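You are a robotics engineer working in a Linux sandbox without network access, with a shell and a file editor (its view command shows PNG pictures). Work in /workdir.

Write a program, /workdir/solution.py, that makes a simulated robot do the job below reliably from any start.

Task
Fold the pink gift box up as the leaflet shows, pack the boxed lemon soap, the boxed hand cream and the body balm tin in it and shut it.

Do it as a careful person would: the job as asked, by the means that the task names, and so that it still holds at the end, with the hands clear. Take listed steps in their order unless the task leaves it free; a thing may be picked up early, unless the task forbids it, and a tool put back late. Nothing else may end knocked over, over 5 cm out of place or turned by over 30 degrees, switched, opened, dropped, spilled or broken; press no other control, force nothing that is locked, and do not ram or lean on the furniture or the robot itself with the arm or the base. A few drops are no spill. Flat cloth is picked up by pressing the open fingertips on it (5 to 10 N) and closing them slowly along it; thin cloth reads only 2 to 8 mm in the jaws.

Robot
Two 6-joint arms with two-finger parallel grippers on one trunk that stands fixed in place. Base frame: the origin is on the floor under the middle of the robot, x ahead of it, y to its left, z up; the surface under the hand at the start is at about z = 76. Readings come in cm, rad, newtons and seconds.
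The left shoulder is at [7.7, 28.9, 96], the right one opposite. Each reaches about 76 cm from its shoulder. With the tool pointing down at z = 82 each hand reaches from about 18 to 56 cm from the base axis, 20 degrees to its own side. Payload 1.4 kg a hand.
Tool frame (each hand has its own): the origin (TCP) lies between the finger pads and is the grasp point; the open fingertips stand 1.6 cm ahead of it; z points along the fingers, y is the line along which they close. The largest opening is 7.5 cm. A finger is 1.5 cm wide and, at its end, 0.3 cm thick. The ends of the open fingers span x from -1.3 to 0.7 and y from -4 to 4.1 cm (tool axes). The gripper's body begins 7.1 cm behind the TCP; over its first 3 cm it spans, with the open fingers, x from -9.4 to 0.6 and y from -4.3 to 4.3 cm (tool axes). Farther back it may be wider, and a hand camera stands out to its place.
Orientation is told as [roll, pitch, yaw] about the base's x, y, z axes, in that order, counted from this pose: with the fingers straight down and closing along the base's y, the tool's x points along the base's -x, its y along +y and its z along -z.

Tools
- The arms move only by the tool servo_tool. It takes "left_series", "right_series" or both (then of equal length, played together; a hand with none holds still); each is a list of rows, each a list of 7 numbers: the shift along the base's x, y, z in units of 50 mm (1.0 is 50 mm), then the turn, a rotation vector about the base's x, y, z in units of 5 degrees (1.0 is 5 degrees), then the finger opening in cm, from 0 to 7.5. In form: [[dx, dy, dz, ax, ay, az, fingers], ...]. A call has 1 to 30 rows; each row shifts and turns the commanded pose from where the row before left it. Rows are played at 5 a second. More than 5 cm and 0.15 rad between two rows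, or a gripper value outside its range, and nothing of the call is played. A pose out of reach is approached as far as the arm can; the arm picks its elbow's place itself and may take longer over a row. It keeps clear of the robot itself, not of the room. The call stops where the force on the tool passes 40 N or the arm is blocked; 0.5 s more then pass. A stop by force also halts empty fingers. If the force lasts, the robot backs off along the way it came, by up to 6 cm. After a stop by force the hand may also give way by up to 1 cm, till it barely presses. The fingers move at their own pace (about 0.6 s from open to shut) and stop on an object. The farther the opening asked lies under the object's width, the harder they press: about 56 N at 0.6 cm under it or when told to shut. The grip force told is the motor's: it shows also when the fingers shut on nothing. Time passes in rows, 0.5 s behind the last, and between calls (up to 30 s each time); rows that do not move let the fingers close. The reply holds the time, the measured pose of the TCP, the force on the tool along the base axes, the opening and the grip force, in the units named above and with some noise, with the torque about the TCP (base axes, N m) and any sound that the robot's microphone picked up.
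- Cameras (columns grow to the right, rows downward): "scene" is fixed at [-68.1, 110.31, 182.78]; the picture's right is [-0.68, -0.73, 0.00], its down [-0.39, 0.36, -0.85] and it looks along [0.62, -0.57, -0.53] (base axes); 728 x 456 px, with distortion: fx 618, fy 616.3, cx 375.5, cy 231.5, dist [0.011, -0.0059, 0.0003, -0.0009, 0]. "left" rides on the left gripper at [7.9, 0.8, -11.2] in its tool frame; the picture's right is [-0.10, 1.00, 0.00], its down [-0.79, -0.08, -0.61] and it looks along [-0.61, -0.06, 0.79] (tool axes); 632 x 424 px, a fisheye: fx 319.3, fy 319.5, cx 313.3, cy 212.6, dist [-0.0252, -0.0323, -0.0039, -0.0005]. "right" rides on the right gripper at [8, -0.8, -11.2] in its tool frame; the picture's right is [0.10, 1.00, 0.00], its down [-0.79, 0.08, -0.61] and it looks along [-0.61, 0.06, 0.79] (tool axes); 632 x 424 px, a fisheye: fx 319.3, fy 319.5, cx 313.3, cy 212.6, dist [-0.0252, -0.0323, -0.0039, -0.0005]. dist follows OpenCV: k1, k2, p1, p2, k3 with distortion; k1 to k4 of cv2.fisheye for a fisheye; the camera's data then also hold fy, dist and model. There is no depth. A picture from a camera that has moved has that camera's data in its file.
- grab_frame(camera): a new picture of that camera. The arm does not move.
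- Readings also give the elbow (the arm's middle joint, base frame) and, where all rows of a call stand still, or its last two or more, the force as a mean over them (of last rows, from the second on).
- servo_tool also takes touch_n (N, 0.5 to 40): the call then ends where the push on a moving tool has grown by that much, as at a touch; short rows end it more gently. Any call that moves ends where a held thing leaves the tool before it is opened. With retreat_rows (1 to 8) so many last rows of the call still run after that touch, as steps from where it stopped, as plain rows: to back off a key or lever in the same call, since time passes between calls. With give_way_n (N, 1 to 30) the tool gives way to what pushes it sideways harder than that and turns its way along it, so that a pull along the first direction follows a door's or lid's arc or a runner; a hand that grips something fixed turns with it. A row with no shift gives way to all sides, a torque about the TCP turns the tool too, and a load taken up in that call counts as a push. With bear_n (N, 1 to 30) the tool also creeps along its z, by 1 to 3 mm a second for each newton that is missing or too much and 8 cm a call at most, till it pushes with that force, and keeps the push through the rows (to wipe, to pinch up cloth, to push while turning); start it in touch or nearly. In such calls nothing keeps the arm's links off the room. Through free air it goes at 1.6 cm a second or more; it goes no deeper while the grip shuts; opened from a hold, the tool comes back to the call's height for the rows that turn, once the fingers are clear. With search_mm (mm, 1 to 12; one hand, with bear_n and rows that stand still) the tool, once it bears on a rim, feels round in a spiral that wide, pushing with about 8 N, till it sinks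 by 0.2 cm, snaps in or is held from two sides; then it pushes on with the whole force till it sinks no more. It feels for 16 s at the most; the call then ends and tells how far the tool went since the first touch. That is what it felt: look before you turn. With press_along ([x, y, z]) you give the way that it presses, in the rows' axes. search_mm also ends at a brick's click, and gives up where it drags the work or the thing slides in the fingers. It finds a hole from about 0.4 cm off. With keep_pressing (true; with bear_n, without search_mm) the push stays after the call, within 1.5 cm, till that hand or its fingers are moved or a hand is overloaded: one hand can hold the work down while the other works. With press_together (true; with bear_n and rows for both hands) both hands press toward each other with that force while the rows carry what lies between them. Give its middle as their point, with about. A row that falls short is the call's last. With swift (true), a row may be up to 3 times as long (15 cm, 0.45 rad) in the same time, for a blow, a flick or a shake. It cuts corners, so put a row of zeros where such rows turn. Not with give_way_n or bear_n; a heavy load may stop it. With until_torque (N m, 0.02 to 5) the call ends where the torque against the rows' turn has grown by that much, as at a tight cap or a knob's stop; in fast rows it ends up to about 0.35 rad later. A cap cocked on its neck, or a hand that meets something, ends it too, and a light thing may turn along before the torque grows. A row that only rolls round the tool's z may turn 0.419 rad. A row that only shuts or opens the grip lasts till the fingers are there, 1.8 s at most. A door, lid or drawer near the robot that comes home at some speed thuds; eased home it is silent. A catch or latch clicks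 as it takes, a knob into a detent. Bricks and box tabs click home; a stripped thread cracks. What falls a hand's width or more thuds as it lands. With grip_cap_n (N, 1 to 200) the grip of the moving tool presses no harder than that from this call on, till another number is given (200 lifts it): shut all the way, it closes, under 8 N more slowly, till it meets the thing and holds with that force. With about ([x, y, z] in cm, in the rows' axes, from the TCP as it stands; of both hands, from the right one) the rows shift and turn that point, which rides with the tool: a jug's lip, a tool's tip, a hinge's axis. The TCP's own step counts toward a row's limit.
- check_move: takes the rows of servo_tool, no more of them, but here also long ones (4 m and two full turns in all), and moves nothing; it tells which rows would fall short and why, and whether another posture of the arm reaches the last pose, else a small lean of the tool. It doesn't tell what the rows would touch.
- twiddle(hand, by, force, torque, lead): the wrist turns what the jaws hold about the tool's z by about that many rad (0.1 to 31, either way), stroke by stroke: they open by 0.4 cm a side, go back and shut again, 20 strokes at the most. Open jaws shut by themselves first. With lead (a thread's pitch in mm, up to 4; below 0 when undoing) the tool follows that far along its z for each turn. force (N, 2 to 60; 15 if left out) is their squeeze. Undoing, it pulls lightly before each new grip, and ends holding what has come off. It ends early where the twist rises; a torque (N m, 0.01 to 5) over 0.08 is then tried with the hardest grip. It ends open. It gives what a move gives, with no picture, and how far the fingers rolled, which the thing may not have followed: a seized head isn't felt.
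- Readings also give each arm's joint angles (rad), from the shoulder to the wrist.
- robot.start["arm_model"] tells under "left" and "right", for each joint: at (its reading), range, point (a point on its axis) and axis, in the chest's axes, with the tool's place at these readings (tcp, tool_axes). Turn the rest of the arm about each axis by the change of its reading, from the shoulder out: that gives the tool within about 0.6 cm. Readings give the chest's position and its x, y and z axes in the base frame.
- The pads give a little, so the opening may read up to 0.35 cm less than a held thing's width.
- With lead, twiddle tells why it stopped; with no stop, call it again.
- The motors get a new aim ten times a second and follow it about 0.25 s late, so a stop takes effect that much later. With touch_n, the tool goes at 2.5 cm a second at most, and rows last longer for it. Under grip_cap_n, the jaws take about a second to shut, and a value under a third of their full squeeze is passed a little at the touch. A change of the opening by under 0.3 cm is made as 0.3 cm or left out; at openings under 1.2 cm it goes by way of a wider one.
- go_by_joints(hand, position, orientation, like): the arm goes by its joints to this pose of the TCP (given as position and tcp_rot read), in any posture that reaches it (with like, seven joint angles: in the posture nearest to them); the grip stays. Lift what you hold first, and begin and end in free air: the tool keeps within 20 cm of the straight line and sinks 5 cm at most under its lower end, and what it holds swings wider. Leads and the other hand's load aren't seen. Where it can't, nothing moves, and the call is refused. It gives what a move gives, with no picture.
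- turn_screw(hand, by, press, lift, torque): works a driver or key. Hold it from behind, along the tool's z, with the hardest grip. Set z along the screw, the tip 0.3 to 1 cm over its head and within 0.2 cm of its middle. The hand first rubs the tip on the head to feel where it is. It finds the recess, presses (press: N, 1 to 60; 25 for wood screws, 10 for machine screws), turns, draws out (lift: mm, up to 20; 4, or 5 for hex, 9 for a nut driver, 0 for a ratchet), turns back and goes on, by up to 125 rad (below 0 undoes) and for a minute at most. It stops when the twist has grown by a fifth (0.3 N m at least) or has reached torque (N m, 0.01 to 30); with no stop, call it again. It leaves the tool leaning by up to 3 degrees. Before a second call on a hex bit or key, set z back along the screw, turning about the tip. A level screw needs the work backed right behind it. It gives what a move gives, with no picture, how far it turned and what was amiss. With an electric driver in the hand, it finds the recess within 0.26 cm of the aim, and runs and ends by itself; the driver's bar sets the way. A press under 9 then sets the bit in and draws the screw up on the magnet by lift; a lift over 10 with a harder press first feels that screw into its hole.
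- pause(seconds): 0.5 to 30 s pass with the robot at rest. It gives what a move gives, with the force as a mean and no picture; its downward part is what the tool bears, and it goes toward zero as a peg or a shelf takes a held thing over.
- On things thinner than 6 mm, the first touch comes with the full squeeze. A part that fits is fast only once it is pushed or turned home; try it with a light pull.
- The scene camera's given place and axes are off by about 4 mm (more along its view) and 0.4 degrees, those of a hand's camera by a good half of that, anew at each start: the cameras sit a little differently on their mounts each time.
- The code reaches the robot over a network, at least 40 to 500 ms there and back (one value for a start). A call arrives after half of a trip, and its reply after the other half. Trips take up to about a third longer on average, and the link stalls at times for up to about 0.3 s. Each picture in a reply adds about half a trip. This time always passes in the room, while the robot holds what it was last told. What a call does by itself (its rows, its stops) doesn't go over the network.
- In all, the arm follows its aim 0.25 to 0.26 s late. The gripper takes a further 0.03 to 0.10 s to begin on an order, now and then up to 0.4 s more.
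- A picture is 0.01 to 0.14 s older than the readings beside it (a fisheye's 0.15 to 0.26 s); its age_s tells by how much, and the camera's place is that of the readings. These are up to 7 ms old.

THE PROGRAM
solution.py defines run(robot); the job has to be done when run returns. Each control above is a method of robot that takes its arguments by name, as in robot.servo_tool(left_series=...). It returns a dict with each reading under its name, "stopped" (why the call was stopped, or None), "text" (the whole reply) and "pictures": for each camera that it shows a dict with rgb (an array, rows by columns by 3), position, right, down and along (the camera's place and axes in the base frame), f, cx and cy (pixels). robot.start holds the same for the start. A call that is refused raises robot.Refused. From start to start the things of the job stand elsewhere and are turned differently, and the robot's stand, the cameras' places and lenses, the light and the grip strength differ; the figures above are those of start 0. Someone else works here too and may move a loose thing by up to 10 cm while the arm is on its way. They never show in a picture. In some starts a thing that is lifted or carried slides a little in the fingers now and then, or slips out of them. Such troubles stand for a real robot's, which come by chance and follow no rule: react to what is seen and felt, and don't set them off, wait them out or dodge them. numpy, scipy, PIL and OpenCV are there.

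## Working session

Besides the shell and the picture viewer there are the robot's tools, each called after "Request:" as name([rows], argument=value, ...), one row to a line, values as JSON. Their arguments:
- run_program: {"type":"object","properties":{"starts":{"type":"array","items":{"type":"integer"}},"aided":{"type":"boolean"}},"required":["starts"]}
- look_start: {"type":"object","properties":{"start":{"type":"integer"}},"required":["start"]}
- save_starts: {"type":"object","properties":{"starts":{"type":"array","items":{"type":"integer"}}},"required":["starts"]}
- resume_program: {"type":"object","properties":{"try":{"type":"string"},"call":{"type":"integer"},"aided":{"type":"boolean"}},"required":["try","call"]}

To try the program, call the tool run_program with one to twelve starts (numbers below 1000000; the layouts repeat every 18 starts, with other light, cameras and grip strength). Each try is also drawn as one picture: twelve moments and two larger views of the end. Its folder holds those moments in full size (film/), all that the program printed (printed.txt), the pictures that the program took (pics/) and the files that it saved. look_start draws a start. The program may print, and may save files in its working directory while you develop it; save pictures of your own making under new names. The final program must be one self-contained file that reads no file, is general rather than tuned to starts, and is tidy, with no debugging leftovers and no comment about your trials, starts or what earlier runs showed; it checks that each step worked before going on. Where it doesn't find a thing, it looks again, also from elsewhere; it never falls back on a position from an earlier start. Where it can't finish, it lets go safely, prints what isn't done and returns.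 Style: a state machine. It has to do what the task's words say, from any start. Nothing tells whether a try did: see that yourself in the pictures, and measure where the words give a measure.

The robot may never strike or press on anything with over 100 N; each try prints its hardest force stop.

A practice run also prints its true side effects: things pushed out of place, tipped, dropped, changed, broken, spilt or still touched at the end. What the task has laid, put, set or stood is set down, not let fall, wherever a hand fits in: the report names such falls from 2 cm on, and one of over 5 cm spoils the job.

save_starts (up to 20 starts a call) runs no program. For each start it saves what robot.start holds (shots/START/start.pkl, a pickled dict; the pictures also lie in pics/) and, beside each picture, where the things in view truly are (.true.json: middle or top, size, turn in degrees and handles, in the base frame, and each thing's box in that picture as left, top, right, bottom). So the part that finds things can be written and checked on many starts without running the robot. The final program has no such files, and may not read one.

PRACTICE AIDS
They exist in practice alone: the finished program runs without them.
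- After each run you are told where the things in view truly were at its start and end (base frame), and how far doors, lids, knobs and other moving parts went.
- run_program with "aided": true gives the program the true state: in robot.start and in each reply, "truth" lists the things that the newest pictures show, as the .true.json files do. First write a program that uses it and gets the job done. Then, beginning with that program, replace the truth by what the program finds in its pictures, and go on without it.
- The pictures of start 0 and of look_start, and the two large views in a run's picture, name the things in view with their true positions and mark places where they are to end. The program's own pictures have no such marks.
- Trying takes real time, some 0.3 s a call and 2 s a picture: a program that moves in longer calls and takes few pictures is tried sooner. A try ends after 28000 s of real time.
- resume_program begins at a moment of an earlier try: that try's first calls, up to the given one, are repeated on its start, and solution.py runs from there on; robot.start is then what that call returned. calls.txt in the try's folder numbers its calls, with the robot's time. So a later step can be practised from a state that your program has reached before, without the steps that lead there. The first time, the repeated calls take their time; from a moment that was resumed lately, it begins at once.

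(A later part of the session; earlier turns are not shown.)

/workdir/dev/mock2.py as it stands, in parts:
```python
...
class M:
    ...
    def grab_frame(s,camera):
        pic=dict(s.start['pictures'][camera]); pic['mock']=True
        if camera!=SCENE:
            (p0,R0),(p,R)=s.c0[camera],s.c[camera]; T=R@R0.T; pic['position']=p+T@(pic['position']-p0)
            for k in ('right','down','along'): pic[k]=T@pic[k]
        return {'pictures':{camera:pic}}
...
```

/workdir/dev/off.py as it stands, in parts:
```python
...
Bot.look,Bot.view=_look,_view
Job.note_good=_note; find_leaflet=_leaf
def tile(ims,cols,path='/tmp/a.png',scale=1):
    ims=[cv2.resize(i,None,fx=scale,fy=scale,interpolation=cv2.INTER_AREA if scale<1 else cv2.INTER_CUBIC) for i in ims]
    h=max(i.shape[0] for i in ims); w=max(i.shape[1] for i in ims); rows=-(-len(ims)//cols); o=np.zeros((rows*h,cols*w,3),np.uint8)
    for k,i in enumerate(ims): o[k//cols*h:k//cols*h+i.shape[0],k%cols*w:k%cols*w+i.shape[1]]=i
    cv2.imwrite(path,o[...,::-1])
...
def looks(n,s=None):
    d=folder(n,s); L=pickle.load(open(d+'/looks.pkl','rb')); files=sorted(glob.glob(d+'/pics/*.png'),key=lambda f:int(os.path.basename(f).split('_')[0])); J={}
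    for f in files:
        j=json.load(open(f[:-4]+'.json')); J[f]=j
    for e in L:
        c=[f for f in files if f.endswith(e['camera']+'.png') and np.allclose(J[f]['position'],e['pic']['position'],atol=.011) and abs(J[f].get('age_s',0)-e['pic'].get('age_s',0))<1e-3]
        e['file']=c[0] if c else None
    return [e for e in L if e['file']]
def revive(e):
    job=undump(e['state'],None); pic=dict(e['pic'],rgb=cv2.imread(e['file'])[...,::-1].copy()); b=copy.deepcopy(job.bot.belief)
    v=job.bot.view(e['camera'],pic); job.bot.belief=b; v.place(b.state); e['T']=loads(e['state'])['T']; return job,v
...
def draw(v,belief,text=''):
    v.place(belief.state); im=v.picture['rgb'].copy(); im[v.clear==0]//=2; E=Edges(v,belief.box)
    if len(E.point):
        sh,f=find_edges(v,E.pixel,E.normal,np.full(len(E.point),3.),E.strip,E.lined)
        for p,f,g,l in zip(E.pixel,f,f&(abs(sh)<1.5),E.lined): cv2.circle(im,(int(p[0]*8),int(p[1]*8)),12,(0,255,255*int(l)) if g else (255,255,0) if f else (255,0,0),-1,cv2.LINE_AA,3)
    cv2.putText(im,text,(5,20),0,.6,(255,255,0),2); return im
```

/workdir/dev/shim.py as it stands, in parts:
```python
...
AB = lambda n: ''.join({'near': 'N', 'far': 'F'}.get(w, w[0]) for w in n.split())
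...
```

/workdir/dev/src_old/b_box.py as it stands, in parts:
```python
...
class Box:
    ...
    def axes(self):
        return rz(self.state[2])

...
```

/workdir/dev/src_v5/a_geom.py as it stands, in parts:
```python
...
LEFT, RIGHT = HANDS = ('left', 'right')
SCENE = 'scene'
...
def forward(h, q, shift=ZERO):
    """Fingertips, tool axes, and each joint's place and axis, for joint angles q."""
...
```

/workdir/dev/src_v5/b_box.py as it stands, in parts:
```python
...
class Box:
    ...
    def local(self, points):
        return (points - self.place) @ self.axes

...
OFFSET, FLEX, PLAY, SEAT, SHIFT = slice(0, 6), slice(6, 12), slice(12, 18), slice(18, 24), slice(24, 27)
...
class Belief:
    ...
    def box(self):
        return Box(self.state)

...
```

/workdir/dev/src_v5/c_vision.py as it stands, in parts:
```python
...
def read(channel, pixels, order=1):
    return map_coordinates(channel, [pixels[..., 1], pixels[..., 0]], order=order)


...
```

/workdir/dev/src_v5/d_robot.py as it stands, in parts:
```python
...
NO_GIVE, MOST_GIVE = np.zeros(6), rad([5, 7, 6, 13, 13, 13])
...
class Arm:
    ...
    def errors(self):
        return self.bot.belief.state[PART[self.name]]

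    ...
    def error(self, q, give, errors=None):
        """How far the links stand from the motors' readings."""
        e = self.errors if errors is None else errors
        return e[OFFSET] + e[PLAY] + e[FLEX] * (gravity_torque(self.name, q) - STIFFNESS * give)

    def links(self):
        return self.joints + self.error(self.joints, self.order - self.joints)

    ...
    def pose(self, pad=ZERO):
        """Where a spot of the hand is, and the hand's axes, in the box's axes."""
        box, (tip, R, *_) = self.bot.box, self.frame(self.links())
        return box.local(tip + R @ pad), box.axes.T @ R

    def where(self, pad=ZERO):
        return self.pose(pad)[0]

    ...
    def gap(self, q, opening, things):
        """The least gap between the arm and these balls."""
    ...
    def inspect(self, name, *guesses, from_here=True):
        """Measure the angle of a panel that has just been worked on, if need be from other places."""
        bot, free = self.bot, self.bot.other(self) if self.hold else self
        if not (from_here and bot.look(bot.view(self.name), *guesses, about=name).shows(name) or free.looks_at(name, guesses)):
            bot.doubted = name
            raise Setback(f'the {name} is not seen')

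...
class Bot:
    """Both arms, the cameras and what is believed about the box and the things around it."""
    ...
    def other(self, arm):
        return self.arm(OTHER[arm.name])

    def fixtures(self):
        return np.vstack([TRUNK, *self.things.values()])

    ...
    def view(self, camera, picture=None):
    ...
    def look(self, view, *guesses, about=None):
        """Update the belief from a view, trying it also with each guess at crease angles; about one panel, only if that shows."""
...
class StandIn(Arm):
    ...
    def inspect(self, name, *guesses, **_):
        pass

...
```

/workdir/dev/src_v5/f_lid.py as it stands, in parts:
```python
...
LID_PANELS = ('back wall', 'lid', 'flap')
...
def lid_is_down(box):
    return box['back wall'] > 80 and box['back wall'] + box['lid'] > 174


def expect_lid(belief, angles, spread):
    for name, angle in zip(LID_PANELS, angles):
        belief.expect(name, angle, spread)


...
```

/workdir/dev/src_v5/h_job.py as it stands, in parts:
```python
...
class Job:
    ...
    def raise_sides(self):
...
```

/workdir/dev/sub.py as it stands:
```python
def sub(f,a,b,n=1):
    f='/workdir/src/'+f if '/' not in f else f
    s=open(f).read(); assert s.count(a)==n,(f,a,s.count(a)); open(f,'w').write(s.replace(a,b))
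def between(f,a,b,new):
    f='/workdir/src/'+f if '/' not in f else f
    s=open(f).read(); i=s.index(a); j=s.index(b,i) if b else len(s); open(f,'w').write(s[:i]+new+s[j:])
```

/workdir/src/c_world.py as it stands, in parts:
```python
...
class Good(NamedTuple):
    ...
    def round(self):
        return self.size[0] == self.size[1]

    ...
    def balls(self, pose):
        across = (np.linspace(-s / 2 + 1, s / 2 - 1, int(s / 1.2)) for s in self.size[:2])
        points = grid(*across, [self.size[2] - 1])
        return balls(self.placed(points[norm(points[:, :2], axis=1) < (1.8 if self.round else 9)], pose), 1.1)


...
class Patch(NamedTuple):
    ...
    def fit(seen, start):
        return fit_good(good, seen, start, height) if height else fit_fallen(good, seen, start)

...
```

```bash
cd /workdir; sed -n 175,250p src/e_fold.py; cat src/f_lid.py | sed -n 75,189p
```

```text
    """Press a side far inward for a while, so that it springs back to upright."""
    arm, out, name = side_arm(bot, su), su * U, side_name(su)
    s = SIDE[arm.name]
    R = hand(20, 0, 10) if su == FAR else hand(-90, 15 * room_to_lean(bot), -20)
    above = hand(20, 14, 10) if su == FAR else R
    crease = vec(SIDE_CREASE * su, 3 * s, HALF_CARD)

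    def behind(angle, distance=3.9):
        way = polar(out, UP, angle + 90)
        standoff = HALF_CARD + np.abs(way @ R)[:2] @ (.6, .27)
        return crease + distance * polar(out, UP, angle) - standoff * way

    hold_for_side(bot, su)
    start = min(bot.box[name], 75)
    outside = vec(*behind(start - 10, 4.2)[:2], 0) + out
    arm.hover(outside + 8 * UP, above, opening=SHUT)
    arm.move(Goal(outside + 3 * UP, R))
    arm.follow(*(Goal(behind(a), R) for a in np.linspace(start, 132, 4)), repeats=0)
    arm.move(Goal(behind(143), R, vec(-5.5 * su, -2 * s, -(10 if su == FAR else 15) - extra)), speed=.5)
    bot.wait(6)
    arm.move(*(Goal(behind(a, r), R) for a, r in ((138, 3.9), (122, 4.2), (106, 4.8), (92, 6.5))), Goal(behind(85, 10), above))
    bot.belief.expect(name, 85, 6)
    bot.belief.loosen(.3, 1, 0)
    arm.inspect(name, {name: 60}, *({ear_name(su, FRONT): a, ear_name(su, BACK): a} for a in (-12, -36)))


def ear_arm(bot, sv):
    return bot.left if sv == FRONT else bot.right


def turn_ear(bot, su, sv, most, rest=88):
    """Pinch an ear, swing it round to some angle, let the crease settle there and bring it back."""
    arm, name = ear_arm(bot, sv), ear_name(su, sv)
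    if bot.box['front wall'] > 45:
        hold_down(bot.left, 0, 3, 15, hand(0, 0, -20))
    else:
        hold_down(bot.other(arm), 0, -11 if sv == FRONT else 12, 16)

    def grasp(angle, distance=4.4):
        crease = vec(SIDE_CREASE * su, EAR_CREASE * sv, 0) + 3.4 * polar(su * U, UP, bot.box[side_name(su)])
        return Goal(crease + distance * polar(sv * V, -su * U, angle), hand((angle - 90) * su * sv))

    flat, outward = bot.box[name] < 35, min(0, bot.box[name] + 8)
    start = (0 if su == FAR else 32) if flat else bot.box[name]
    around = grasp(outward, 4 + .027 * outward).at + .5 * su * U if flat else grasp(start).at
    arm.hover(around + 6 * UP, grasp(start).R, opening=OPEN if flat else 4.)
    if flat:
        arm.follow(Goal(around, grasp(start).R), speed=2, tolerance=.4, repeats=2)
        arm.move(grasp(start), speed=.8, opening=SHUT)
    else:
        start = bot.box[name]
        arm.follow(grasp(start), speed=2, repeats=1)
    pinch(arm, name)
    arm.move(*map(grasp, np.linspace(start, most, 12)[1:]))
    bot.wait(4)
    arm.move(*map(grasp, np.linspace(most, rest, 7)[1:]))
    arm.grip(3.)
    arm.move(Goal(grasp(rest).at + 6 * UP, grasp(rest).R), speed=2.5)
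    bot.belief.expect(name, 86, 6)
    bot.belief.loosen(.3, 1, 2)
    arm.inspect(name, {name: 55}, from_here=False)


# ---------------------------------------------------------------- the front wall

FRONT_CREASE = vec(0, 8.65, HALF_CARD)
FRONT_PANELS = ('front wall', 'wall top', 'inner wall')


def rising(angle):
    return polar(V, UP, angle)


def on_inner_wall(wall, bend, distance, u):
    """A point of the inner wall, with the front wall at one angle and the inner wall bent from it by another."""
    return FRONT_CREASE + u * U + 5.1 * rising(wall) + WALL_TOP * rising(wall + .3 * bend) + distance * rising(wall + bend)
    raised = wall + 10 * (su == FAR)
    arm.move(*(grasp(a, np.interp(a, (start, start + 60), (wall, raised)), .18) for a in np.linspace(start, most, 12)[1:]))
    bot.wait(4)
    arm.move(*map(grasp, np.linspace(most, 95, 6)[1:]))
    arm.grip(3.)
    arm.move(drawn_back(grasp(95), 6), speed=2.5)
    bot.belief.expect(name, 90, 6)
    bot.belief.loosen(.4, 1.5, 2.5)
    arm.inspect(name, {name: 55}, from_here=False)


def fold_flap(bot, most=108):
    """Pinch the flap by its end and bend it in; it is left springy, so that it will hold the lid shut."""
    arm = bot.right

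    def grasp(wall, lid, angle, back=0., torque=ZERO):
        crease, along, inward = lid_frame(wall, lid)
        out = polar(along, inward, angle)
        R = np.array([-U, np.cross(out, U), -out]).T @ ry(rad(-25))
        return Goal(crease + LID * along + 2.3 * out + 2 * U - back * R[:, 2], R, torque=torque)

    def angles():
        return vec(bot.box['back wall'], bot.box['lid'], bot.box['flap'])

    arm.hover(*grasp(*angles(), back=6)[:2], opening=OPEN)
    start, bent = angles(), vec(24, 5, most)
    rest = vec(start[0] + 3, start[1], 55)
    arm.follow(grasp(*start), speed=1, tolerance=.3, repeats=2)
    pinch(arm, 'flap')
    arm.move(*(grasp(*a, torque=-.15 * U) for a in np.linspace(start, bent, 9)[1:]))
    bot.wait(4)
    arm.move(*(grasp(*a) for a in np.linspace(bent, rest, 7)[1:]))
    arm.grip(5.)
    arm.move(grasp(*rest, back=6))
    bot.belief.expect('flap', 55, 7)
    bot.belief.loosen(.4, 1.5, 3)
    arm.inspect('flap', {'flap': 25})


def lid_is_down(box):
    return box['back wall'] > 80 and box['back wall'] + box['lid'] > 174


def expect_lid(belief, angles, spread):
    for name, angle in zip(LID_PANELS, angles):
        belief.expect(name, angle, spread)


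def bring_lid_over(bot):
    """Get the right hand's lower finger behind the upright back wall and its upper finger on the lid."""
    arm, R, wall, lid = bot.right, hand(0, 0, 55), bot.box['back wall'], bot.box['lid']

    def on_lid(wall, least, distance, force=1., gap=0.):
        crease, along, inward = lid_frame(wall, max(lid, least))
        return Goal(crease + distance * along - (HALF_CARD + gap) * inward + BEHIND_WALL * U, R, force * inward)

    if lid < 30:
        arm.hover(on_lid(wall, 0, 15.5, gap=2.5).at, R, UPPER_FINGER, 7.)
        arm.move(on_lid(wall + 5, 0, 15.5, .5), on_lid(max(wall, 60), 3, 15), on_lid(max(wall, 78), 8, 13), on_lid(89, 14, 10, 1.5),
                 pad=UPPER_FINGER)
        arm.move(on_lid(90, 26, 8, 2.5), on_lid(90, 36, 6.8, 3), pad=UPPER_FINGER, speed=.8)
    else:
        arm.hover(BEHIND_WALL - 10 * V + 2 * UP, R, LOWER_FINGER, 7.)
        arm.follow(*(Goal(BEHIND_WALL - gap * V, R) for gap in (6, 3, 1.5)), pad=LOWER_FINGER, repeats=0)
    arm.follow(Goal(BEHIND_WALL, R), pad=LOWER_FINGER, repeats=1)
    for lean in (48, 42):
        arm.move(Goal(BEHIND_WALL, hand(0, 0, lean), vec(0, 1, -2), -.15 * U), pad=LOWER_FINGER, spin=.04)


def shut_lid(bot):
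    """The right hand brings the lid over while the left one tucks its flap in; then the lid is pressed home."""
    left, right = bot.arms
    stop = hand(0, 0, -50)

    def pusher(v, z):
        return Goal(vec(-2, v, z), LID_VIEW.R)

    def on_flap(gape, angle, distance, gap=.15):
        crease, along, inward = lid_frame(90, 90 - gape)
        return pusher(*(crease + LID * along + distance * polar(along, inward, angle)
                        + (HALF_CARD + gap) * polar(along, inward, angle - 90) - .9 * V * (angle > 105))[1:])

    right.park()
    left.hover(vec(-2, 11, 6), stop, opening=SHUT)
    left.follow(Goal(vec(-2, 9.1, 3.8), stop), repeats=1)
    left.hold = 'box'
    bring_lid_over(bot)
    left.move(pusher(13, 5), pusher(12.5, 11.5), on_flap(26, 55, 3.7, .8))
    for lean, *flap in ((39, 26, 60, 3.7), (39, 26, 85, 3.6), (39, 26, 110, 3.5), (39, 26, 112, 3.4),
                        (33, 19, 110, 3.2), (28, 13, 108, 2.8), (25, 10, 104, 2.1), (23, 9, 104, 1.8)):
        goals = {right: (Goal(BEHIND_WALL, hand(0, 0, lean)), LOWER_FINGER), left: (on_flap(*flap), ZERO)}
        bot.play({arm: arm.way([goal], pad, speed=.5, spin=.05, give=arm.present_give()) for arm, (goal, pad) in goals.items()})
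    right.follow(Goal(vec(2, -2.3, 6.1), hand(0, 0, 23)), pad=UPPER_FINGER, repeats=2)
    left.move(pusher(9, 7.5), pusher(11, 9))
    right.move(Goal(BEHIND_WALL, hand(0, 0, 18), -4 * UP, -.3 * U), pad=LOWER_FINGER, spin=.04)
    left.move(pusher(8, 9), pusher(6.5, 6.8))
    left.follow(pusher(6.5, 5.9), pusher(6.5, 5.3), repeats=2)
    bot.wait(4)
    right.move(Goal(BEHIND_WALL + vec(0, -3, 8), hand(0, 0, 15)), pad=LOWER_FINGER, speed=2)
    left.move(pusher(8, 9), LID_VIEW)
    left.hold = None
    expect_lid(bot.belief, (90, 90, 90), 4)
    bot.belief.loosen(1, 4)


def lid_stays_shut(bot):
    """With both hands off the box, only pink card may show where the lid belongs, and its rim has to lie low."""
    bot.right.park()
    bot.left.fly(LID_VIEW.at, LID_VIEW.R, opening=SHUT)
    view, top = bot.view(LEFT), bot.box.world(grid(range(-6, 7), range(-6, 7), [WALL]))
    covered = (read(view.pink, view.project(top[view.sees(top)])) > .5).mean() > .9
    if not covered:
        expect_lid(bot.belief, (52, 54, 70), 8)
    bot.left.inspect('lid', *(dict(zip(LID_PANELS, angles)) for angles in ((60, 40, 60), (75, 58, 74), (85, 72, 70))))
    return covered and lid_is_down(bot.box)
```

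```bash
cd /workdir; grep -n "def shows" -B32 -A8 src/c_vision.py | cut -c1-190; head -c 600 runs/095_start73/calls.txt; ls runs/095_start73 | grep -v "^m" 
```

```text
203-
204-EDGE_NOISE = 1.5
205-
206-
207-class Fit:
208-    """A belief brought up to date with the edges that one view shows."""
209-
210-    def __init__(self, view, prior):
211-        self.belief = belief = copy.deepcopy(prior)
212-        self.found = self.expected = np.zeros(len(BLANK.names))
213-        stiffness = np.linalg.inv(prior.cov)
214-        for scale in (1, 1, .6, .35, .2, .1, 0, 0):
215-            view.place(belief.state)
216-            edges = Edges(view, belief.box)
217-            if len(edges.point) < 15:
218-                break
219-            J = edges.slopes(view, belief.state)
220-            ranges = np.clip(2 * np.sqrt(np.abs((J @ (scale ** 2 * prior.cov + belief.cov) * J).sum(1))), 3, 45)
221-            shift, found = find_edges(view, edges.pixel, edges.normal, ranges, edges.strip, edges.lined)
222-            step = np.zeros(len(stiffness))
223-            for width in (1, .5, .25, .15, .1):
224-                weight = found / (1 + ((shift - J @ step) / np.maximum(width * ranges, .8)) ** 2) ** 2 / EDGE_NOISE ** 2
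225-                information = (J.T * weight) @ J + stiffness
226-                step = np.linalg.solve(information, (J.T * weight) @ shift - stiffness @ (belief.state - prior.state))
227-            belief.state, belief.cov = belief.state + step, np.linalg.inv(information)
228-            good = found & (np.abs(shift - J @ step) < 1.5)
229-            self.found, self.expected = good @ edges.carried, edges.carried.sum(0)
230-        self.surprise = (belief.state - prior.state) @ stiffness @ (belief.state - prior.state)
231-        self.share = self.found[0] / max(self.expected[0], 1)
232-        self.score = self.found[0] - .7 * (self.expected[0] - self.found[0]) - self.surprise / 2
233-        self.sound = self.found[0] >= 20 and self.share > .55 and self.surprise < 60
234-
235:    def shows(self, name):
236-        """Whether the edges of one panel were found."""
237-        i = BLANK.names.index(name)
238-        return self.sound and self.found[i] >= max(5, .45 * self.expected[i])
239-
240-
241-def fit_seat(pictures, seat):
242-    """The error of a hand camera's seat and its covariance, from the edges of the open fingers."""
243-    points, tangents, outs = [], [], []
1 5.2 s servo_tool
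2 5.3 s grab_frame
3 10.6 s servo_tool
4 14.8 s servo_tool
5 15.2 s grab_frame
6 20.1 s servo_tool
7 20.2 s grab_frame
8 26.3 s servo_tool
9 26.4 s grab_frame
10 31.0 s servo_tool
11 35.0 s servo_tool
12 35.2 s grab_frame
13 40.1 s servo_tool
14 40.2 s grab_frame
15 45.5 s servo_tool
16 45.8 s grab_frame
17 49.0 s servo_tool
18 49.1 s grab_frame
19 50.6 s servo_tool
20 51.4 s servo_tool
21 52.5 s servo_tool
22 54.7 s servo_tool
23 56.9 s servo_tool
24 57.0 s grab_frame
25 62.5 s servo_tool
26 62.6 s grab_frame
27 64.4 s servo_tool
28 65.3 s servo_tool
29 66.5 s servo_tool
30calls.txt
end.pkl
film
film.png
log.txt
looks.pkl
pics
printed.txt
solution.py
```

```bash
cd /workdir/dev; export OMP_NUM_THREADS=1; cat > /tmp/t.py <<'EOF'
exec(open('/workdir/dev/off.py').read())
ims=[]
for n,s,calls in ((95,81,(641,)),(95,73,(242,255,281))):
    L={e['call']:e for e in looks(n,s)}
    for c in calls:
        job,v=revive(L[c]); fit=job.bot.look(v,*L[c]['guesses'],about='lid' if s==81 else None)
        ims.append(draw(v,fit.belief,f'{s} {c}'))
tile(ims,2)
EOF
python3 /tmp/t.py
```

```text
Traceback (most recent call last):
  File "/tmp/t.py", line 6, in <module>
    job,v=revive(L[c]); fit=job.bot.look(v,*L[c]['guesses'],about='lid' if s==81 else None)
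                            ~~~~~~~~~~~~^^^^^^^^^^^^^^^^^^^^^^^^^^^^^^^^^^^^^^^^^^^^^^^^^^^
  File "<string>", line 1207, in look
  File "<string>", line 2573, in shows
AttributeError: 'NoneType' object has no attribute 'bot'
```

View /tmp/a.png

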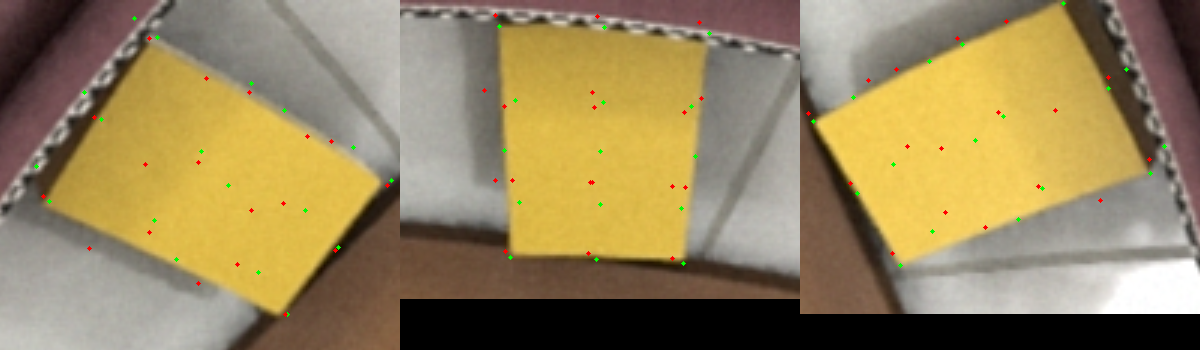

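```bash
cd /workdir/dev; export OMP_NUM_THREADS=1; sed -i 's/^Job.note_good=_note;/Fit.shows=_shows; Job.note_good=_note;/' off.py; python3 /tmp/t.py
```

```text
(no output)
```

View /tmp/a.png

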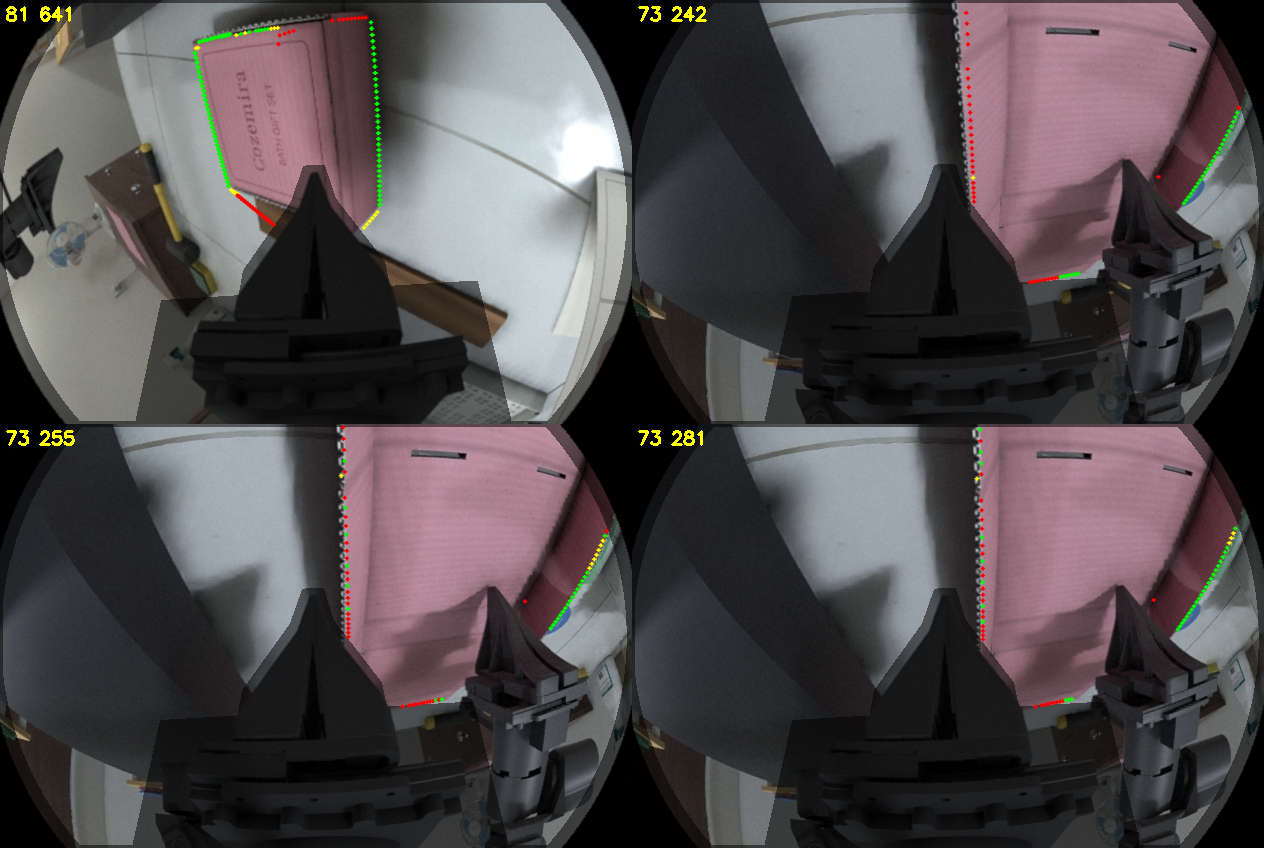

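```bash
cd /workdir/dev; export OMP_NUM_THREADS=1; cat > p_.py <<'EOF'
from sub import *
sub('f_lid.py', '''    bot.left.inspect('lid', *(dict(zip(LID_PANELS, angles)) for angles in ((60, 40, 60), (75, 58, 74), (85, 72, 70))))
''', '''    ajar = [dict(zip(LID_PANELS, angles)) for angles in ((60, 40, 60), (75, 58, 74), (85, 72, 70))]
    bot.left.inspect('lid', *ajar)
    if covered and not lid_is_down(bot.box):
        expect_lid(bot.belief, (90, 90, 90), 4)
        bot.left.inspect('lid', *ajar, from_here=False)
''')
EOF
python3 p_.py; cat > e46.py <<'EOF'
_play = Bot.play
WATCH = ['near side', 'near front ear', 'near back ear', 'back wall', 'far side']
def play(self, ways, **o):
    try: _play(self, ways, **o)
    finally:
        T = self.robot.T; s = f'  {self.robot.n}'
        for arm in self.arms:
            if arm in ways:
                at, R = arm.pose(); tip = forward(arm.name, arm.order + arm.error(arm.joints, NO_GIVE), arm.errors[SHIFT])[0]
                s += f" | {arm.name[0]} {at.round(1)} lead {(self.box.local(tip) - at).round(1)} F {(self.box.axes.T @ arm.force).round().astype(int)} g{arm.width:.1f} gap {arm.gap(arm.links(), 0, self.other(arm).balls()):.1f} {arm.gap(arm.links(), 0, self.fixtures()):.1f}"
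        print(s, ' '.join(f"{AB(n)}{T[n]['now']:.0f}" + '?' * (n not in self.robot.fresh) for n in WATCH))
Bot.play = play
_wait = Bot.wait
def wait(self, s):
    _wait(self, s); T = self.robot.T; print('  wait', self.left.where().round(1), ' '.join(f"{AB(n)}{T[n]['now']:.0f}" + '?' * (n not in self.robot.fresh) for n in WATCH)); self.view(LEFT); self.view(RIGHT); self.view(SCENE)
Bot.wait = wait
def main(job):
    job.raise_sides(); job.raise_sides()
EOF
./build.sh 095_start73:236 e46.py
```

```text
built
```

Request:
resume_program(try="095_start73", call=236, aided=true)

```text
start 73: the program ran to its end; ended at 548 s after 18 calls; force stops 1, the hardest at 40 N; side effects: gb box is still touched; picture: runs/096_start73/film.png
truly, at the start (base frame, cm): pink gift box middle [25.4, -6.9, 76.1], turned 172.0 degrees; boxed lemon soap middle [49.9, 7.8, 78.3], turned -89.0 degrees; pink gift box inside top [25.3, -7.1, 76.3], turned 172.0 degrees; boxed hand cream middle [49.7, -6.2, 78.3], turned -89.0 degrees; body balm tin middle [49.4, -18.7, 78.2], turned -91.0 degrees; pink gift box front wall middle [27.0, 4.2, 76.1], turned to -0.0 degrees (shut 90.0, open 0.0); pink gift box wall top middle [27.4, 7.1, 76.1], turned to -0.0 degrees (shut 90.0, open 0.0); pink gift box left back ear middle [35.3, -19.6, 76.1], turned to 0.0 degrees (shut 90.0, open 0.0); pink gift box inner wall middle [27.8, 9.9, 76.1], turned to -0.0 degrees (shut 90.0, open 0.0); pink gift box left lid wing middle [32.7, -30.5, 76.1], turned to 0.0 degrees (shut 90.0, open 0.0); pink gift box back wall middle [23.7, -18.0, 76.1], turned to -0.0 degrees (shut 90.0, open 0.0); pink gift box left front ear middle [38.6, 2.6, 76.1], turned to -0.0 degrees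 (shut 90.0, open 0.0); pink gift box right front ear middle [15.4, 5.9, 76.1], turned to -0.0 degrees (shut 90.0, open 0.0); pink gift box left side middle [37.0, -8.6, 76.1], turned to 0.0 degrees (shut 90.0, open 0.0); pink gift box lid middle [22.2, -28.6, 76.1], turned to -0.0 degrees (shut 90.0, open 0.0); pink gift box right side middle [13.8, -5.2, 76.1], turned to 0.0 degrees (shut 90.0, open 0.0)
truly, at the end (base frame, cm): pink gift box middle [37.3, -9.9, 76.4], turned 180.0 degrees; boxed lemon soap middle [50.2, 7.8, 78.3], turned -88.0 degrees; pink gift box inside top [37.3, -10.1, 76.5], turned 180.0 degrees; boxed hand cream middle [50.2, -6.2, 78.3], turned -88.0 degrees; body balm tin middle [50.1, -18.7, 78.2], turned -90.0 degrees; pink gift box back wall middle [37.2, -21.2, 76.1], turned to 1.7 degrees (shut 90.0, open 0.0); pink gift box left side middle [46.3, -10.1, 78.9], turned to 92.7 degrees (shut 90.0, open 0.0); pink gift box left back ear middle [46.4, -21.2, 78.6], turned to -3.1 degrees (shut 90.0, open 0.0); pink gift box right side middle [26.9, -9.9, 78.6], turned to 60.4 degrees (shut 90.0, open 0.0); pink gift box right front ear middle [27.0, 1.3, 78.9], turned to 0.4 degrees (shut 90.0, open 0.0); pink gift box right back ear middle [26.8, -21.1, 78.3], turned to -0.1 degrees (shut 90.0, open 0.0); gift board middle [50.2, -4.7, 76.5], turned -90.0 degrees; pink gift box front wall middle [37.4, 1.3, 76.7], turned to -0.4 degrees (shut 90.0, open 0.0); pink gift box lid middle [37.2, -31.9, 76.2], turned to -0.1 degrees (shut 90.0, open 0.0); pink gift box wall top middle [37.4, 4.2, 76.7], turned to -0.0 degrees (shut 90.0, open 0.0); pink gift box left front ear middle [47.0, 1.1, 79.3], turned to -11.3 degrees (shut 90.0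, open 0.0)
truly, parts that move: pink gift box front wall turns from 90 (shut) to 0 (open) degrees: -0 at the start, -0.4 to 3.5 on the way, -0.4 at the end; pink gift box wall top turns from 90 (shut) to 0 (open) degrees: -0 at the start, -0 to -0 on the way, -0 at the end; pink gift box left back ear turns from 90 (shut) to 0 (open) degrees: 0 at the start, -31.6 to 0.1 on the way, -3.1 at the end; pink gift box inner wall turns from 90 (shut) to 0 (open) degrees: -0 at the start, -0 to -0 on the way, -0 at the end; pink gift box left lid wing turns from 90 (shut) to 0 (open) degrees: 0 at the start, 0 to 0.1 on the way, 0.1 at the end; pink gift box back wall turns from 90 (shut) to 0 (open) degrees: -0 at the start, -0.3 to 13 on the way, 1.7 at the end; pink gift box left front ear turns from 90 (shut) to 0 (open) degrees: -0 at the start, -31.6 to -0 on the way, -11.3 at the end; pink gift box right front ear turns from 90 (shut) to 0 (open) degrees: -0 at the start, -0 to 0.5 on the way, 0.4 at the end
nts(name)[:9:3]:
                 ~~~~~~~~~~~~~~~^^^^^^
  File "solution.py", line 1075, in viewpoints
    view = View(self.name, bot.robot.start['pictures'][self.name], bot.gains[self.name], bot.other(self).balls())
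                           ~~~~~~~~~~~~~~~~~~~~~~~~~~~^^^^^^^^^^^
KeyError: 'left'
```

```bash
cd /workdir; grep -v -E "look@|^  \?" runs/096_start73/log.txt | cut -c1-170; ls runs/096_start73/pics | tail -32 | grep png | tr '\n' ' '
```

```text
> crease_side @236 t517
  237 | r [ 2.8 -4.9  9.3] lead [ 0.2 -0.1  0.7] F [ 1  1 -1] g0.0 gap 9.0 9.0 Ns48 Nfe0? Nbe1 bw1 Fs88
  239 | r [ 3.4 -4.8  2.7] lead [-0.4 -0.2 -0.2] F [-1  0  1] g0.0 gap 9.0 5.9 Ns48 Nfe0? Nbe1 bw1 Fs88
  240 | r [ 3.3 -5.   0.4] lead [-4.9 -3.4 -4.2] F [-1  0 21] g0.0 gap 9.0 4.2 Ns48 Nfe0? Nbe1 bw2 Fs88
  241 | l [-13.7   3.4   7.7] lead [ 0.1 -0.4  0.3] F [0 2 0] g0.0 gap 7.4 4.9 Ns48 Nfe0 Nbe1 bw2 Fs88
  243 | l [-13.6   3.    3.3] lead [ 0.   0.  -0.3] F [0 1 0] g0.0 gap 8.0 1.2 Ns48 Nfe0 Nbe1 bw2 Fs88
  244 | l [-12.8   3.4   2.5] lead [ 0.9 -0.4  0.1] F [-2  3  0] g0.0 gap 7.0 1.9 Ns49 Nfe0 Nbe1 bw2 Fs88
  245 | l [-11.1   3.5   3.5] lead [ 1.7 -0.8  0.6] F [-3  3  0] g0.0 gap 5.4 3.8 Ns71 Nfe0 Nbe1 bw2 Fs88
  246 | l [-9.3  3.6  3.8] lead [ 2.4 -1.4  0.8] F [-4  2  1] g0.0 gap 3.8 5.6 Ns92 Nfe0 Nbe1 bw2 Fs88
  247 | l [-8.5  3.4  3.3] lead [ 4.1 -1.7  0.9] F [-6  3  2] g0.0 gap 2.7 6.5 Ns104 Nfe0 Nbe1 bw2 Fs88
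  248 | l [-9.   3.7  0.9] lead [ 3.8  1.6 -1.5] F [-7 -1  4] g0.0 gap 2.7 6.0 Ns107 Nfe0 Nbe0 bw2 Fs95
  wait [-9.   3.8  0.7] Ns108 Nfe0 Nbe-0 bw2 Fs95
  253 | l [-10.7   3.4   9. ] lead [ 0.3 -0.4  1.1] F [ 0  1 -1] g0.0 gap 6.0 7.5 Ns60 Nfe0 Nbe-0 bw2 Fs93
Traceback (most recent call last):
  File "solution.py", line 2618, in run
    try: (globals().get('main') or Job.run)(job)
         ~~~~~~~~~~~~~~~~~~~~~~~~~~~~~~~~~~^^^^^
  File "solution.py", line 2642, in main
    job.raise_sides(); job.raise_sides()
    ~~~~~~~~~~~~~~~^^
  File "solution.py", line 2600, in g
    return f(self)
  File "solution.py", line 2299, in raise_sides
    steps[0][1](self.bot)
    ~~~~~~~~~~~^^^^^^^^^^
  File "solution.py", line 2590, in g
    r = f(first, *a, **k); p = true_pose(bot.robot); print('  =', angles(bot.robot), '' if p is None else (p * [1, 1, 57.3]).round(1)); return r
  File "solution.py", line 1490, in crease_side
    arm.inspect(name, {name: 60}, *({ear_name(su, FRONT): a, ear_name(su, BACK): a} for a in (-12, -36)))
    ~~~~~~~~~~~^^^^^^^^^^^^^^^^^^^^^^^^^^^^^^^^^^^^^^^^^^^^^^^^^^^^^^^^^^^^^^^^^^^^^^^^^^^^^^^^^^^^^^^^^^
  File "solution.py", line 1100, in inspect
    if not (from_here and bot.look(bot.view(self.name), *guesses, about=name).shows(name) or free.looks_at(name, guesses)):
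                                                                                             ~~~~~~~~~~~~~^^^^^^^^^^^^^^^
  File "solution.py", line 1091, in looks_at
    for links in self.viewpoints(name)[:9:3]:
                 ~~~~~~~~~~~~~~~^^^^^^
  File "solution.py", line 1075, in viewpoints
    view = View(self.name, bot.robot.start['pictures'][self.name], bot.gains[self.name], bot.other(self).balls())
                           ~~~~~~~~~~~~~~~~~~~~~~~~~~~^^^^^^^^^^^
KeyError: 'left'
END SIDES calls 254 sim 548 real 35 bw2 Fs93 Ffe-11 Fbe-3 Ns60 Nw1?
279_right.png 281_right.png 285_left.png 294_left.png 295_right.png 296_scene.png 298_left.png 
```

```bash
cd /workdir/dev; export OMP_NUM_THREADS=1; cat > p_.py <<'EOF'
from sub import *
sub('e_fold.py', '''np.linspace(start, 132, 4)), repeats=0)''', '''np.linspace(start, 132, 4)), tolerance=1, repeats=3)''')
sub('/workdir/dev/e46.py', '''; self.view(LEFT); self.view(RIGHT); self.view(SCENE)''', '')
sub('/workdir/dev/e46.py', '''    job.raise_sides(); job.raise_sides()''', '''    job.bot.robot.start['pictures'] = {h: job.bot.robot._r.grab_frame(camera=h)['pictures'][h] for h in HANDS}
    job.raise_sides()''')
EOF
python3 p_.py; ./build.sh 095_start73:236 e46.py
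```

```text
built
```

Request:
resume_program(try="095_start73", call=236, aided=true)

```text
start 73: the program ran to its end; ended at 549 s after 18 calls; force stops 0; side effects: gb box is still touched; picture: runs/097_start73/film.png
truly, at the start (base frame, cm): pink gift box middle [25.4, -6.9, 76.1], turned 172.0 degrees; boxed lemon soap middle [49.9, 7.8, 78.3], turned -89.0 degrees; pink gift box inside top [25.3, -7.1, 76.3], turned 172.0 degrees; boxed hand cream middle [49.7, -6.2, 78.3], turned -89.0 degrees; body balm tin middle [49.4, -18.7, 78.2], turned -91.0 degrees; pink gift box front wall middle [27.0, 4.2, 76.1], turned to -0.0 degrees (shut 90.0, open 0.0); pink gift box wall top middle [27.4, 7.1, 76.1], turned to -0.0 degrees (shut 90.0, open 0.0); pink gift box left back ear middle [35.3, -19.6, 76.1], turned to 0.0 degrees (shut 90.0, open 0.0); pink gift box inner wall middle [27.8, 9.9, 76.1], turned to -0.0 degrees (shut 90.0, open 0.0); pink gift box left lid wing middle [32.7, -30.5, 76.1], turned to 0.0 degrees (shut 90.0, open 0.0); pink gift box back wall middle [23.7, -18.0, 76.1], turned to -0.0 degrees (shut 90.0, open 0.0); pink gift box left front ear middle [38.6, 2.6, 76.1], turned to -0.0 degrees (shut 90.0, open 0.0); pink gift box right front ear middle [15.4, 5.9, 76.1], turned to -0.0 degrees (shut 90.0, open 0.0); pink gift box left side middle [37.0, -8.6, 76.1], turned to 0.0 degrees (shut 90.0, open 0.0); pink gift box lid middle [22.2, -28.6, 76.1], turned to -0.0 degrees (shut 90.0, open 0.0); pink gift box right side middle [13.8, -5.2, 76.1], turned to 0.0 degrees (shut 90.0, open 0.0)
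truly, at the end (base frame, cm): pink gift box middle [37.3, -9.9, 76.4], turned 180.0 degrees; boxed lemon soap middle [50.1, 7.8, 78.3], turned -88.0 degrees; pink gift box inside top [37.3, -10.1, 76.5], turned 180.0 degrees; boxed hand cream middle [50.1, -6.2, 78.3], turned -88.0 degrees; body balm tin middle [50.1, -18.7, 78.2], turned -90.0 degrees; pink gift box back wall middle [37.2, -21.2, 76.1], turned to 1.7 degrees (shut 90.0, open 0.0); pink gift box left side middle [46.4, -10.1, 78.9], turned to 91.0 degrees (shut 90.0, open 0.0); pink gift box left back ear middle [46.5, -21.2, 78.6], turned to -2.8 degrees (shut 90.0, open 0.0); pink gift box right side middle [27.8, -10.0, 78.9], turned to 82.7 degrees (shut 90.0, open 0.0); pink gift box right front ear middle [27.8, 1.3, 79.2], turned to -0.8 degrees (shut 90.0, open 0.0); pink gift box right back ear middle [27.7, -21.1, 78.6], turned to -1.4 degrees (shut 90.0, open 0.0); gift board middle [50.1, -4.7, 76.5], turned -90.0 degrees; pink gift box front wall middle [37.3, 1.3, 76.7], turned to -0.4 degrees (shut 90.0, open 0.0); pink gift box lid middle [37.2, -31.9, 76.2], turned to -0.1 degrees (shut 90.0, open 0.0); pink gift box wall top middle [37.3, 4.2, 76.7], turned to -0.0 degrees (shut 90.0, open 0.0); pink gift box left front ear middle [47.0, 1.1, 79.3], turned to -11.0 degrees (shut 90.0, open 0.0)
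truly, parts that move: pink gift box front wall turns from 90 (shut) to 0 (open) degrees: -0 at the start, -0.4 to -0 on the way, -0.4 at the end; pink gift box wall top turns from 90 (shut) to 0 (open) degrees: -0 at the start, -0 to -0 on the way, -0 at the end; pink gift box left back ear turns from 90 (shut) to 0 (open) degrees: 0 at the start, -2.8 to 0 on the way, -2.8 at the end; pink gift box inner wall turns from 90 (shut) to 0 (open) degrees: -0 at the start, -0 to -0 on the way, -0 at the end; pink gift box left lid wing turns from 90 (shut) to 0 (open) degrees: 0 at the start, 0 to 0.1 on the way, 0.1 at the end; pink gift box back wall turns from 90 (shut) to 0 (open) degrees: -0 at the start, -0 to 1.7 on the way, 1.7 at the end; pink gift box left front ear turns from 90 (shut) to 0 (open) degrees: -0 at the start, -11.6 to -0 on the way, -11 at the end; pink gift box right front ear turns from 90 (shut) to 0 (open) degrees: -0 at the start, -14.3 to 0.4 on the way, -0.8 at the end
```

```bash
cd /workdir; grep -v -E "look@|^  \?" runs/097_start73/log.txt | cut -c1-170; grep -h -A14 "> crease_side" runs/0{82,83,95}_*/log.txt | grep -E "^  = " | grep -oE "(Fs|Ns)[0-9]+" | sort | uniq -c | awk '{printf "%s:%s ",$2,$1}'
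```

```text
> crease_side @236 t517
  237 | r [ 2.9 -4.9  9.3] lead [ 0.1 -0.1  0.7] F [1 1 0] g0.0 gap 9.0 9.0 Ns48 Nfe0? Nbe1 bw1 Fs88
  239 | r [ 3.3 -4.8  2.6] lead [-0.3 -0.2 -0.1] F [0 0 1] g0.0 gap 9.0 5.9 Ns48 Nfe0? Nbe1 bw1 Fs88
  240 | r [ 3.3 -5.   0.5] lead [-4.9 -3.5 -4.3] F [-1  0 20] g0.0 gap 9.0 4.2 Ns48 Nfe0? Nbe1 bw2 Fs88
  241 | l [-13.8   3.4   7.8] lead [ 0.2 -0.4  0.2] F [-1  2  0] g0.0 gap 7.6 4.8 Ns48 Nfe0 Nbe1 bw2 Fs88
  243 | l [-13.6   3.    3.2] lead [ 0.1  0.  -0.2] F [0 0 1] g0.0 gap 8.0 1.1 Ns48 Nfe0 Nbe1 bw2 Fs88
  244 | l [-12.7   3.2   2.7] lead [ 0.9 -0.2  0. ] F [-3  3  1] g0.0 gap 7.0 2.0 Ns49 Nfe0 Nbe1 bw2 Fs88
  245 | l [-11.2   3.3   3.6] lead [ 1.7 -0.4  0.3] F [-5  4  2] g0.0 gap 5.5 3.8 Ns69 Nfe0 Nbe1 bw2 Fs88
  246 | l [-9.1  3.4  4. ] lead [ 2.3 -0.7  0.4] F [-2  0  1] g0.0 gap 3.8 5.8 Ns93 Nfe0 Nbe1 bw2 Fs88
  247 | l [-8.3  3.2  3.4] lead [ 3.8 -0.8  0.4] F [-4  0  2] g0.0 gap 2.6 6.6 Ns107 Nfe0 Nbe1 bw2 Fs88
  248 | l [-7.7  3.3  3.2] lead [ 4.6 -1.   0.7] F [-6  1  1] g0.0 gap 2.2 7.1 Ns120 Nfe0 Nbe-1 bw2 Fs90
  249 | l [-7.   3.   2.7] lead [ 1.7  2.3 -3.4] F [-6  3 14] g0.0 gap 1.5 7.7 Ns138 Nfe-6 Nbe-6 bw2 Fs91
  wait [-6.8  3.   2.6] Ns142 Nfe-14 Nbe-14 bw2 Fs91
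  251 | l [-10.6   3.4   9. ] lead [ 0.2 -0.4  1.1] F [ 0  1 -1] g0.0 gap 6.1 7.5 Ns83 Nfe-1 Nbe-1 bw2 Fs91
  = bw2 Fs91 Ffe-11 Fbe-3 Ns83 Nbe-1 Nw1? [37.3 -9.9  0. ]
END SIDES calls 252 sim 549 real 30 bw2 Fs91 Ffe-11 Fbe-3 Ns83 Nbe-1 Nw1?
Fs81:1 Fs82:3 Fs83:7 Fs84:26 Fs85:15 Fs86:19 Fs91:2 Fs92:2 Ns61:1 Ns64:1 Ns66:1 Ns81:7 Ns82:2 Ns83:12 Ns84:7 Ns85:8 
```

```bash
cd /workdir; cat src/*.py > solution.py; python3 - <<'EOF'
import ast,re,collections
s=open('/workdir/solution.py').read(); t=ast.parse(s)
words=collections.Counter(re.findall(r'[A-Za-z_]\w*',s))
names=set()
for n in ast.walk(t):
    if isinstance(n,(ast.FunctionDef,ast.ClassDef)): names.add(n.name)
    elif isinstance(n,ast.Name) and isinstance(n.ctx,ast.Store): names.add(n.id)
    elif isinstance(n,ast.Attribute) and isinstance(n.ctx,ast.Store): names.add(n.attr)
    elif isinstance(n,ast.alias): names.add(n.asname or n.name)
print('once:',[n for n in names if words[n]<2])
for f in ast.walk(t):
    if isinstance(f,ast.FunctionDef):
        st={n.id for n in ast.walk(f) if isinstance(n,ast.Name) and isinstance(n.ctx,ast.Store)}|{a.arg for a in f.args.args+f.args.kwonlyargs}
        ld={n.id for n in ast.walk(f) if isinstance(n,ast.Name) and isinstance(n.ctx,ast.Load)}
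        u=st-ld-{'self','_'}
        if u: print(f.name,u)
print(len(s.split('\n')),'lines; longest',max(map(len,s.split('\n'))), sum(len(l)>135 for l in s.split('\n')))
EOF
grep -n -E "print\(|open\(|truth|TODO|trial|run [0-9]|start [0-9]" solution.py; grep -n "#" solution.py | grep -v -- "-----"
```

```text
once: ['__getitem__']
order_toward {'opening', 'before'}
fly_to {'floor'}
rise {'height', 'opening'}
inspect {'name'}
wait {'seconds'}
2501 lines; longest 142 6
2113:                    print(f'Setback: {trouble}.')
2120:            print(f'Stopped: {reason}. Not done: ' + '; '.join(step.value for step in steps[first:]) + '.')
2457:                    print(f'While letting go: {trouble}.')
277:        rims = rims[(rims[:, 2] < 19) | (np.abs(np.abs(rims[:, 1]) - 5) > 2)]  # not at the two tabs
357:# An arm's errors: each joint's offset, its flex under load and its play, the camera's seat, the arm's shift.
372:        for part in PART.values():  # the wrist's offsets turn the hand but hardly move its fingertips
2082:# How the creases may stand when a step has been broken off.
```

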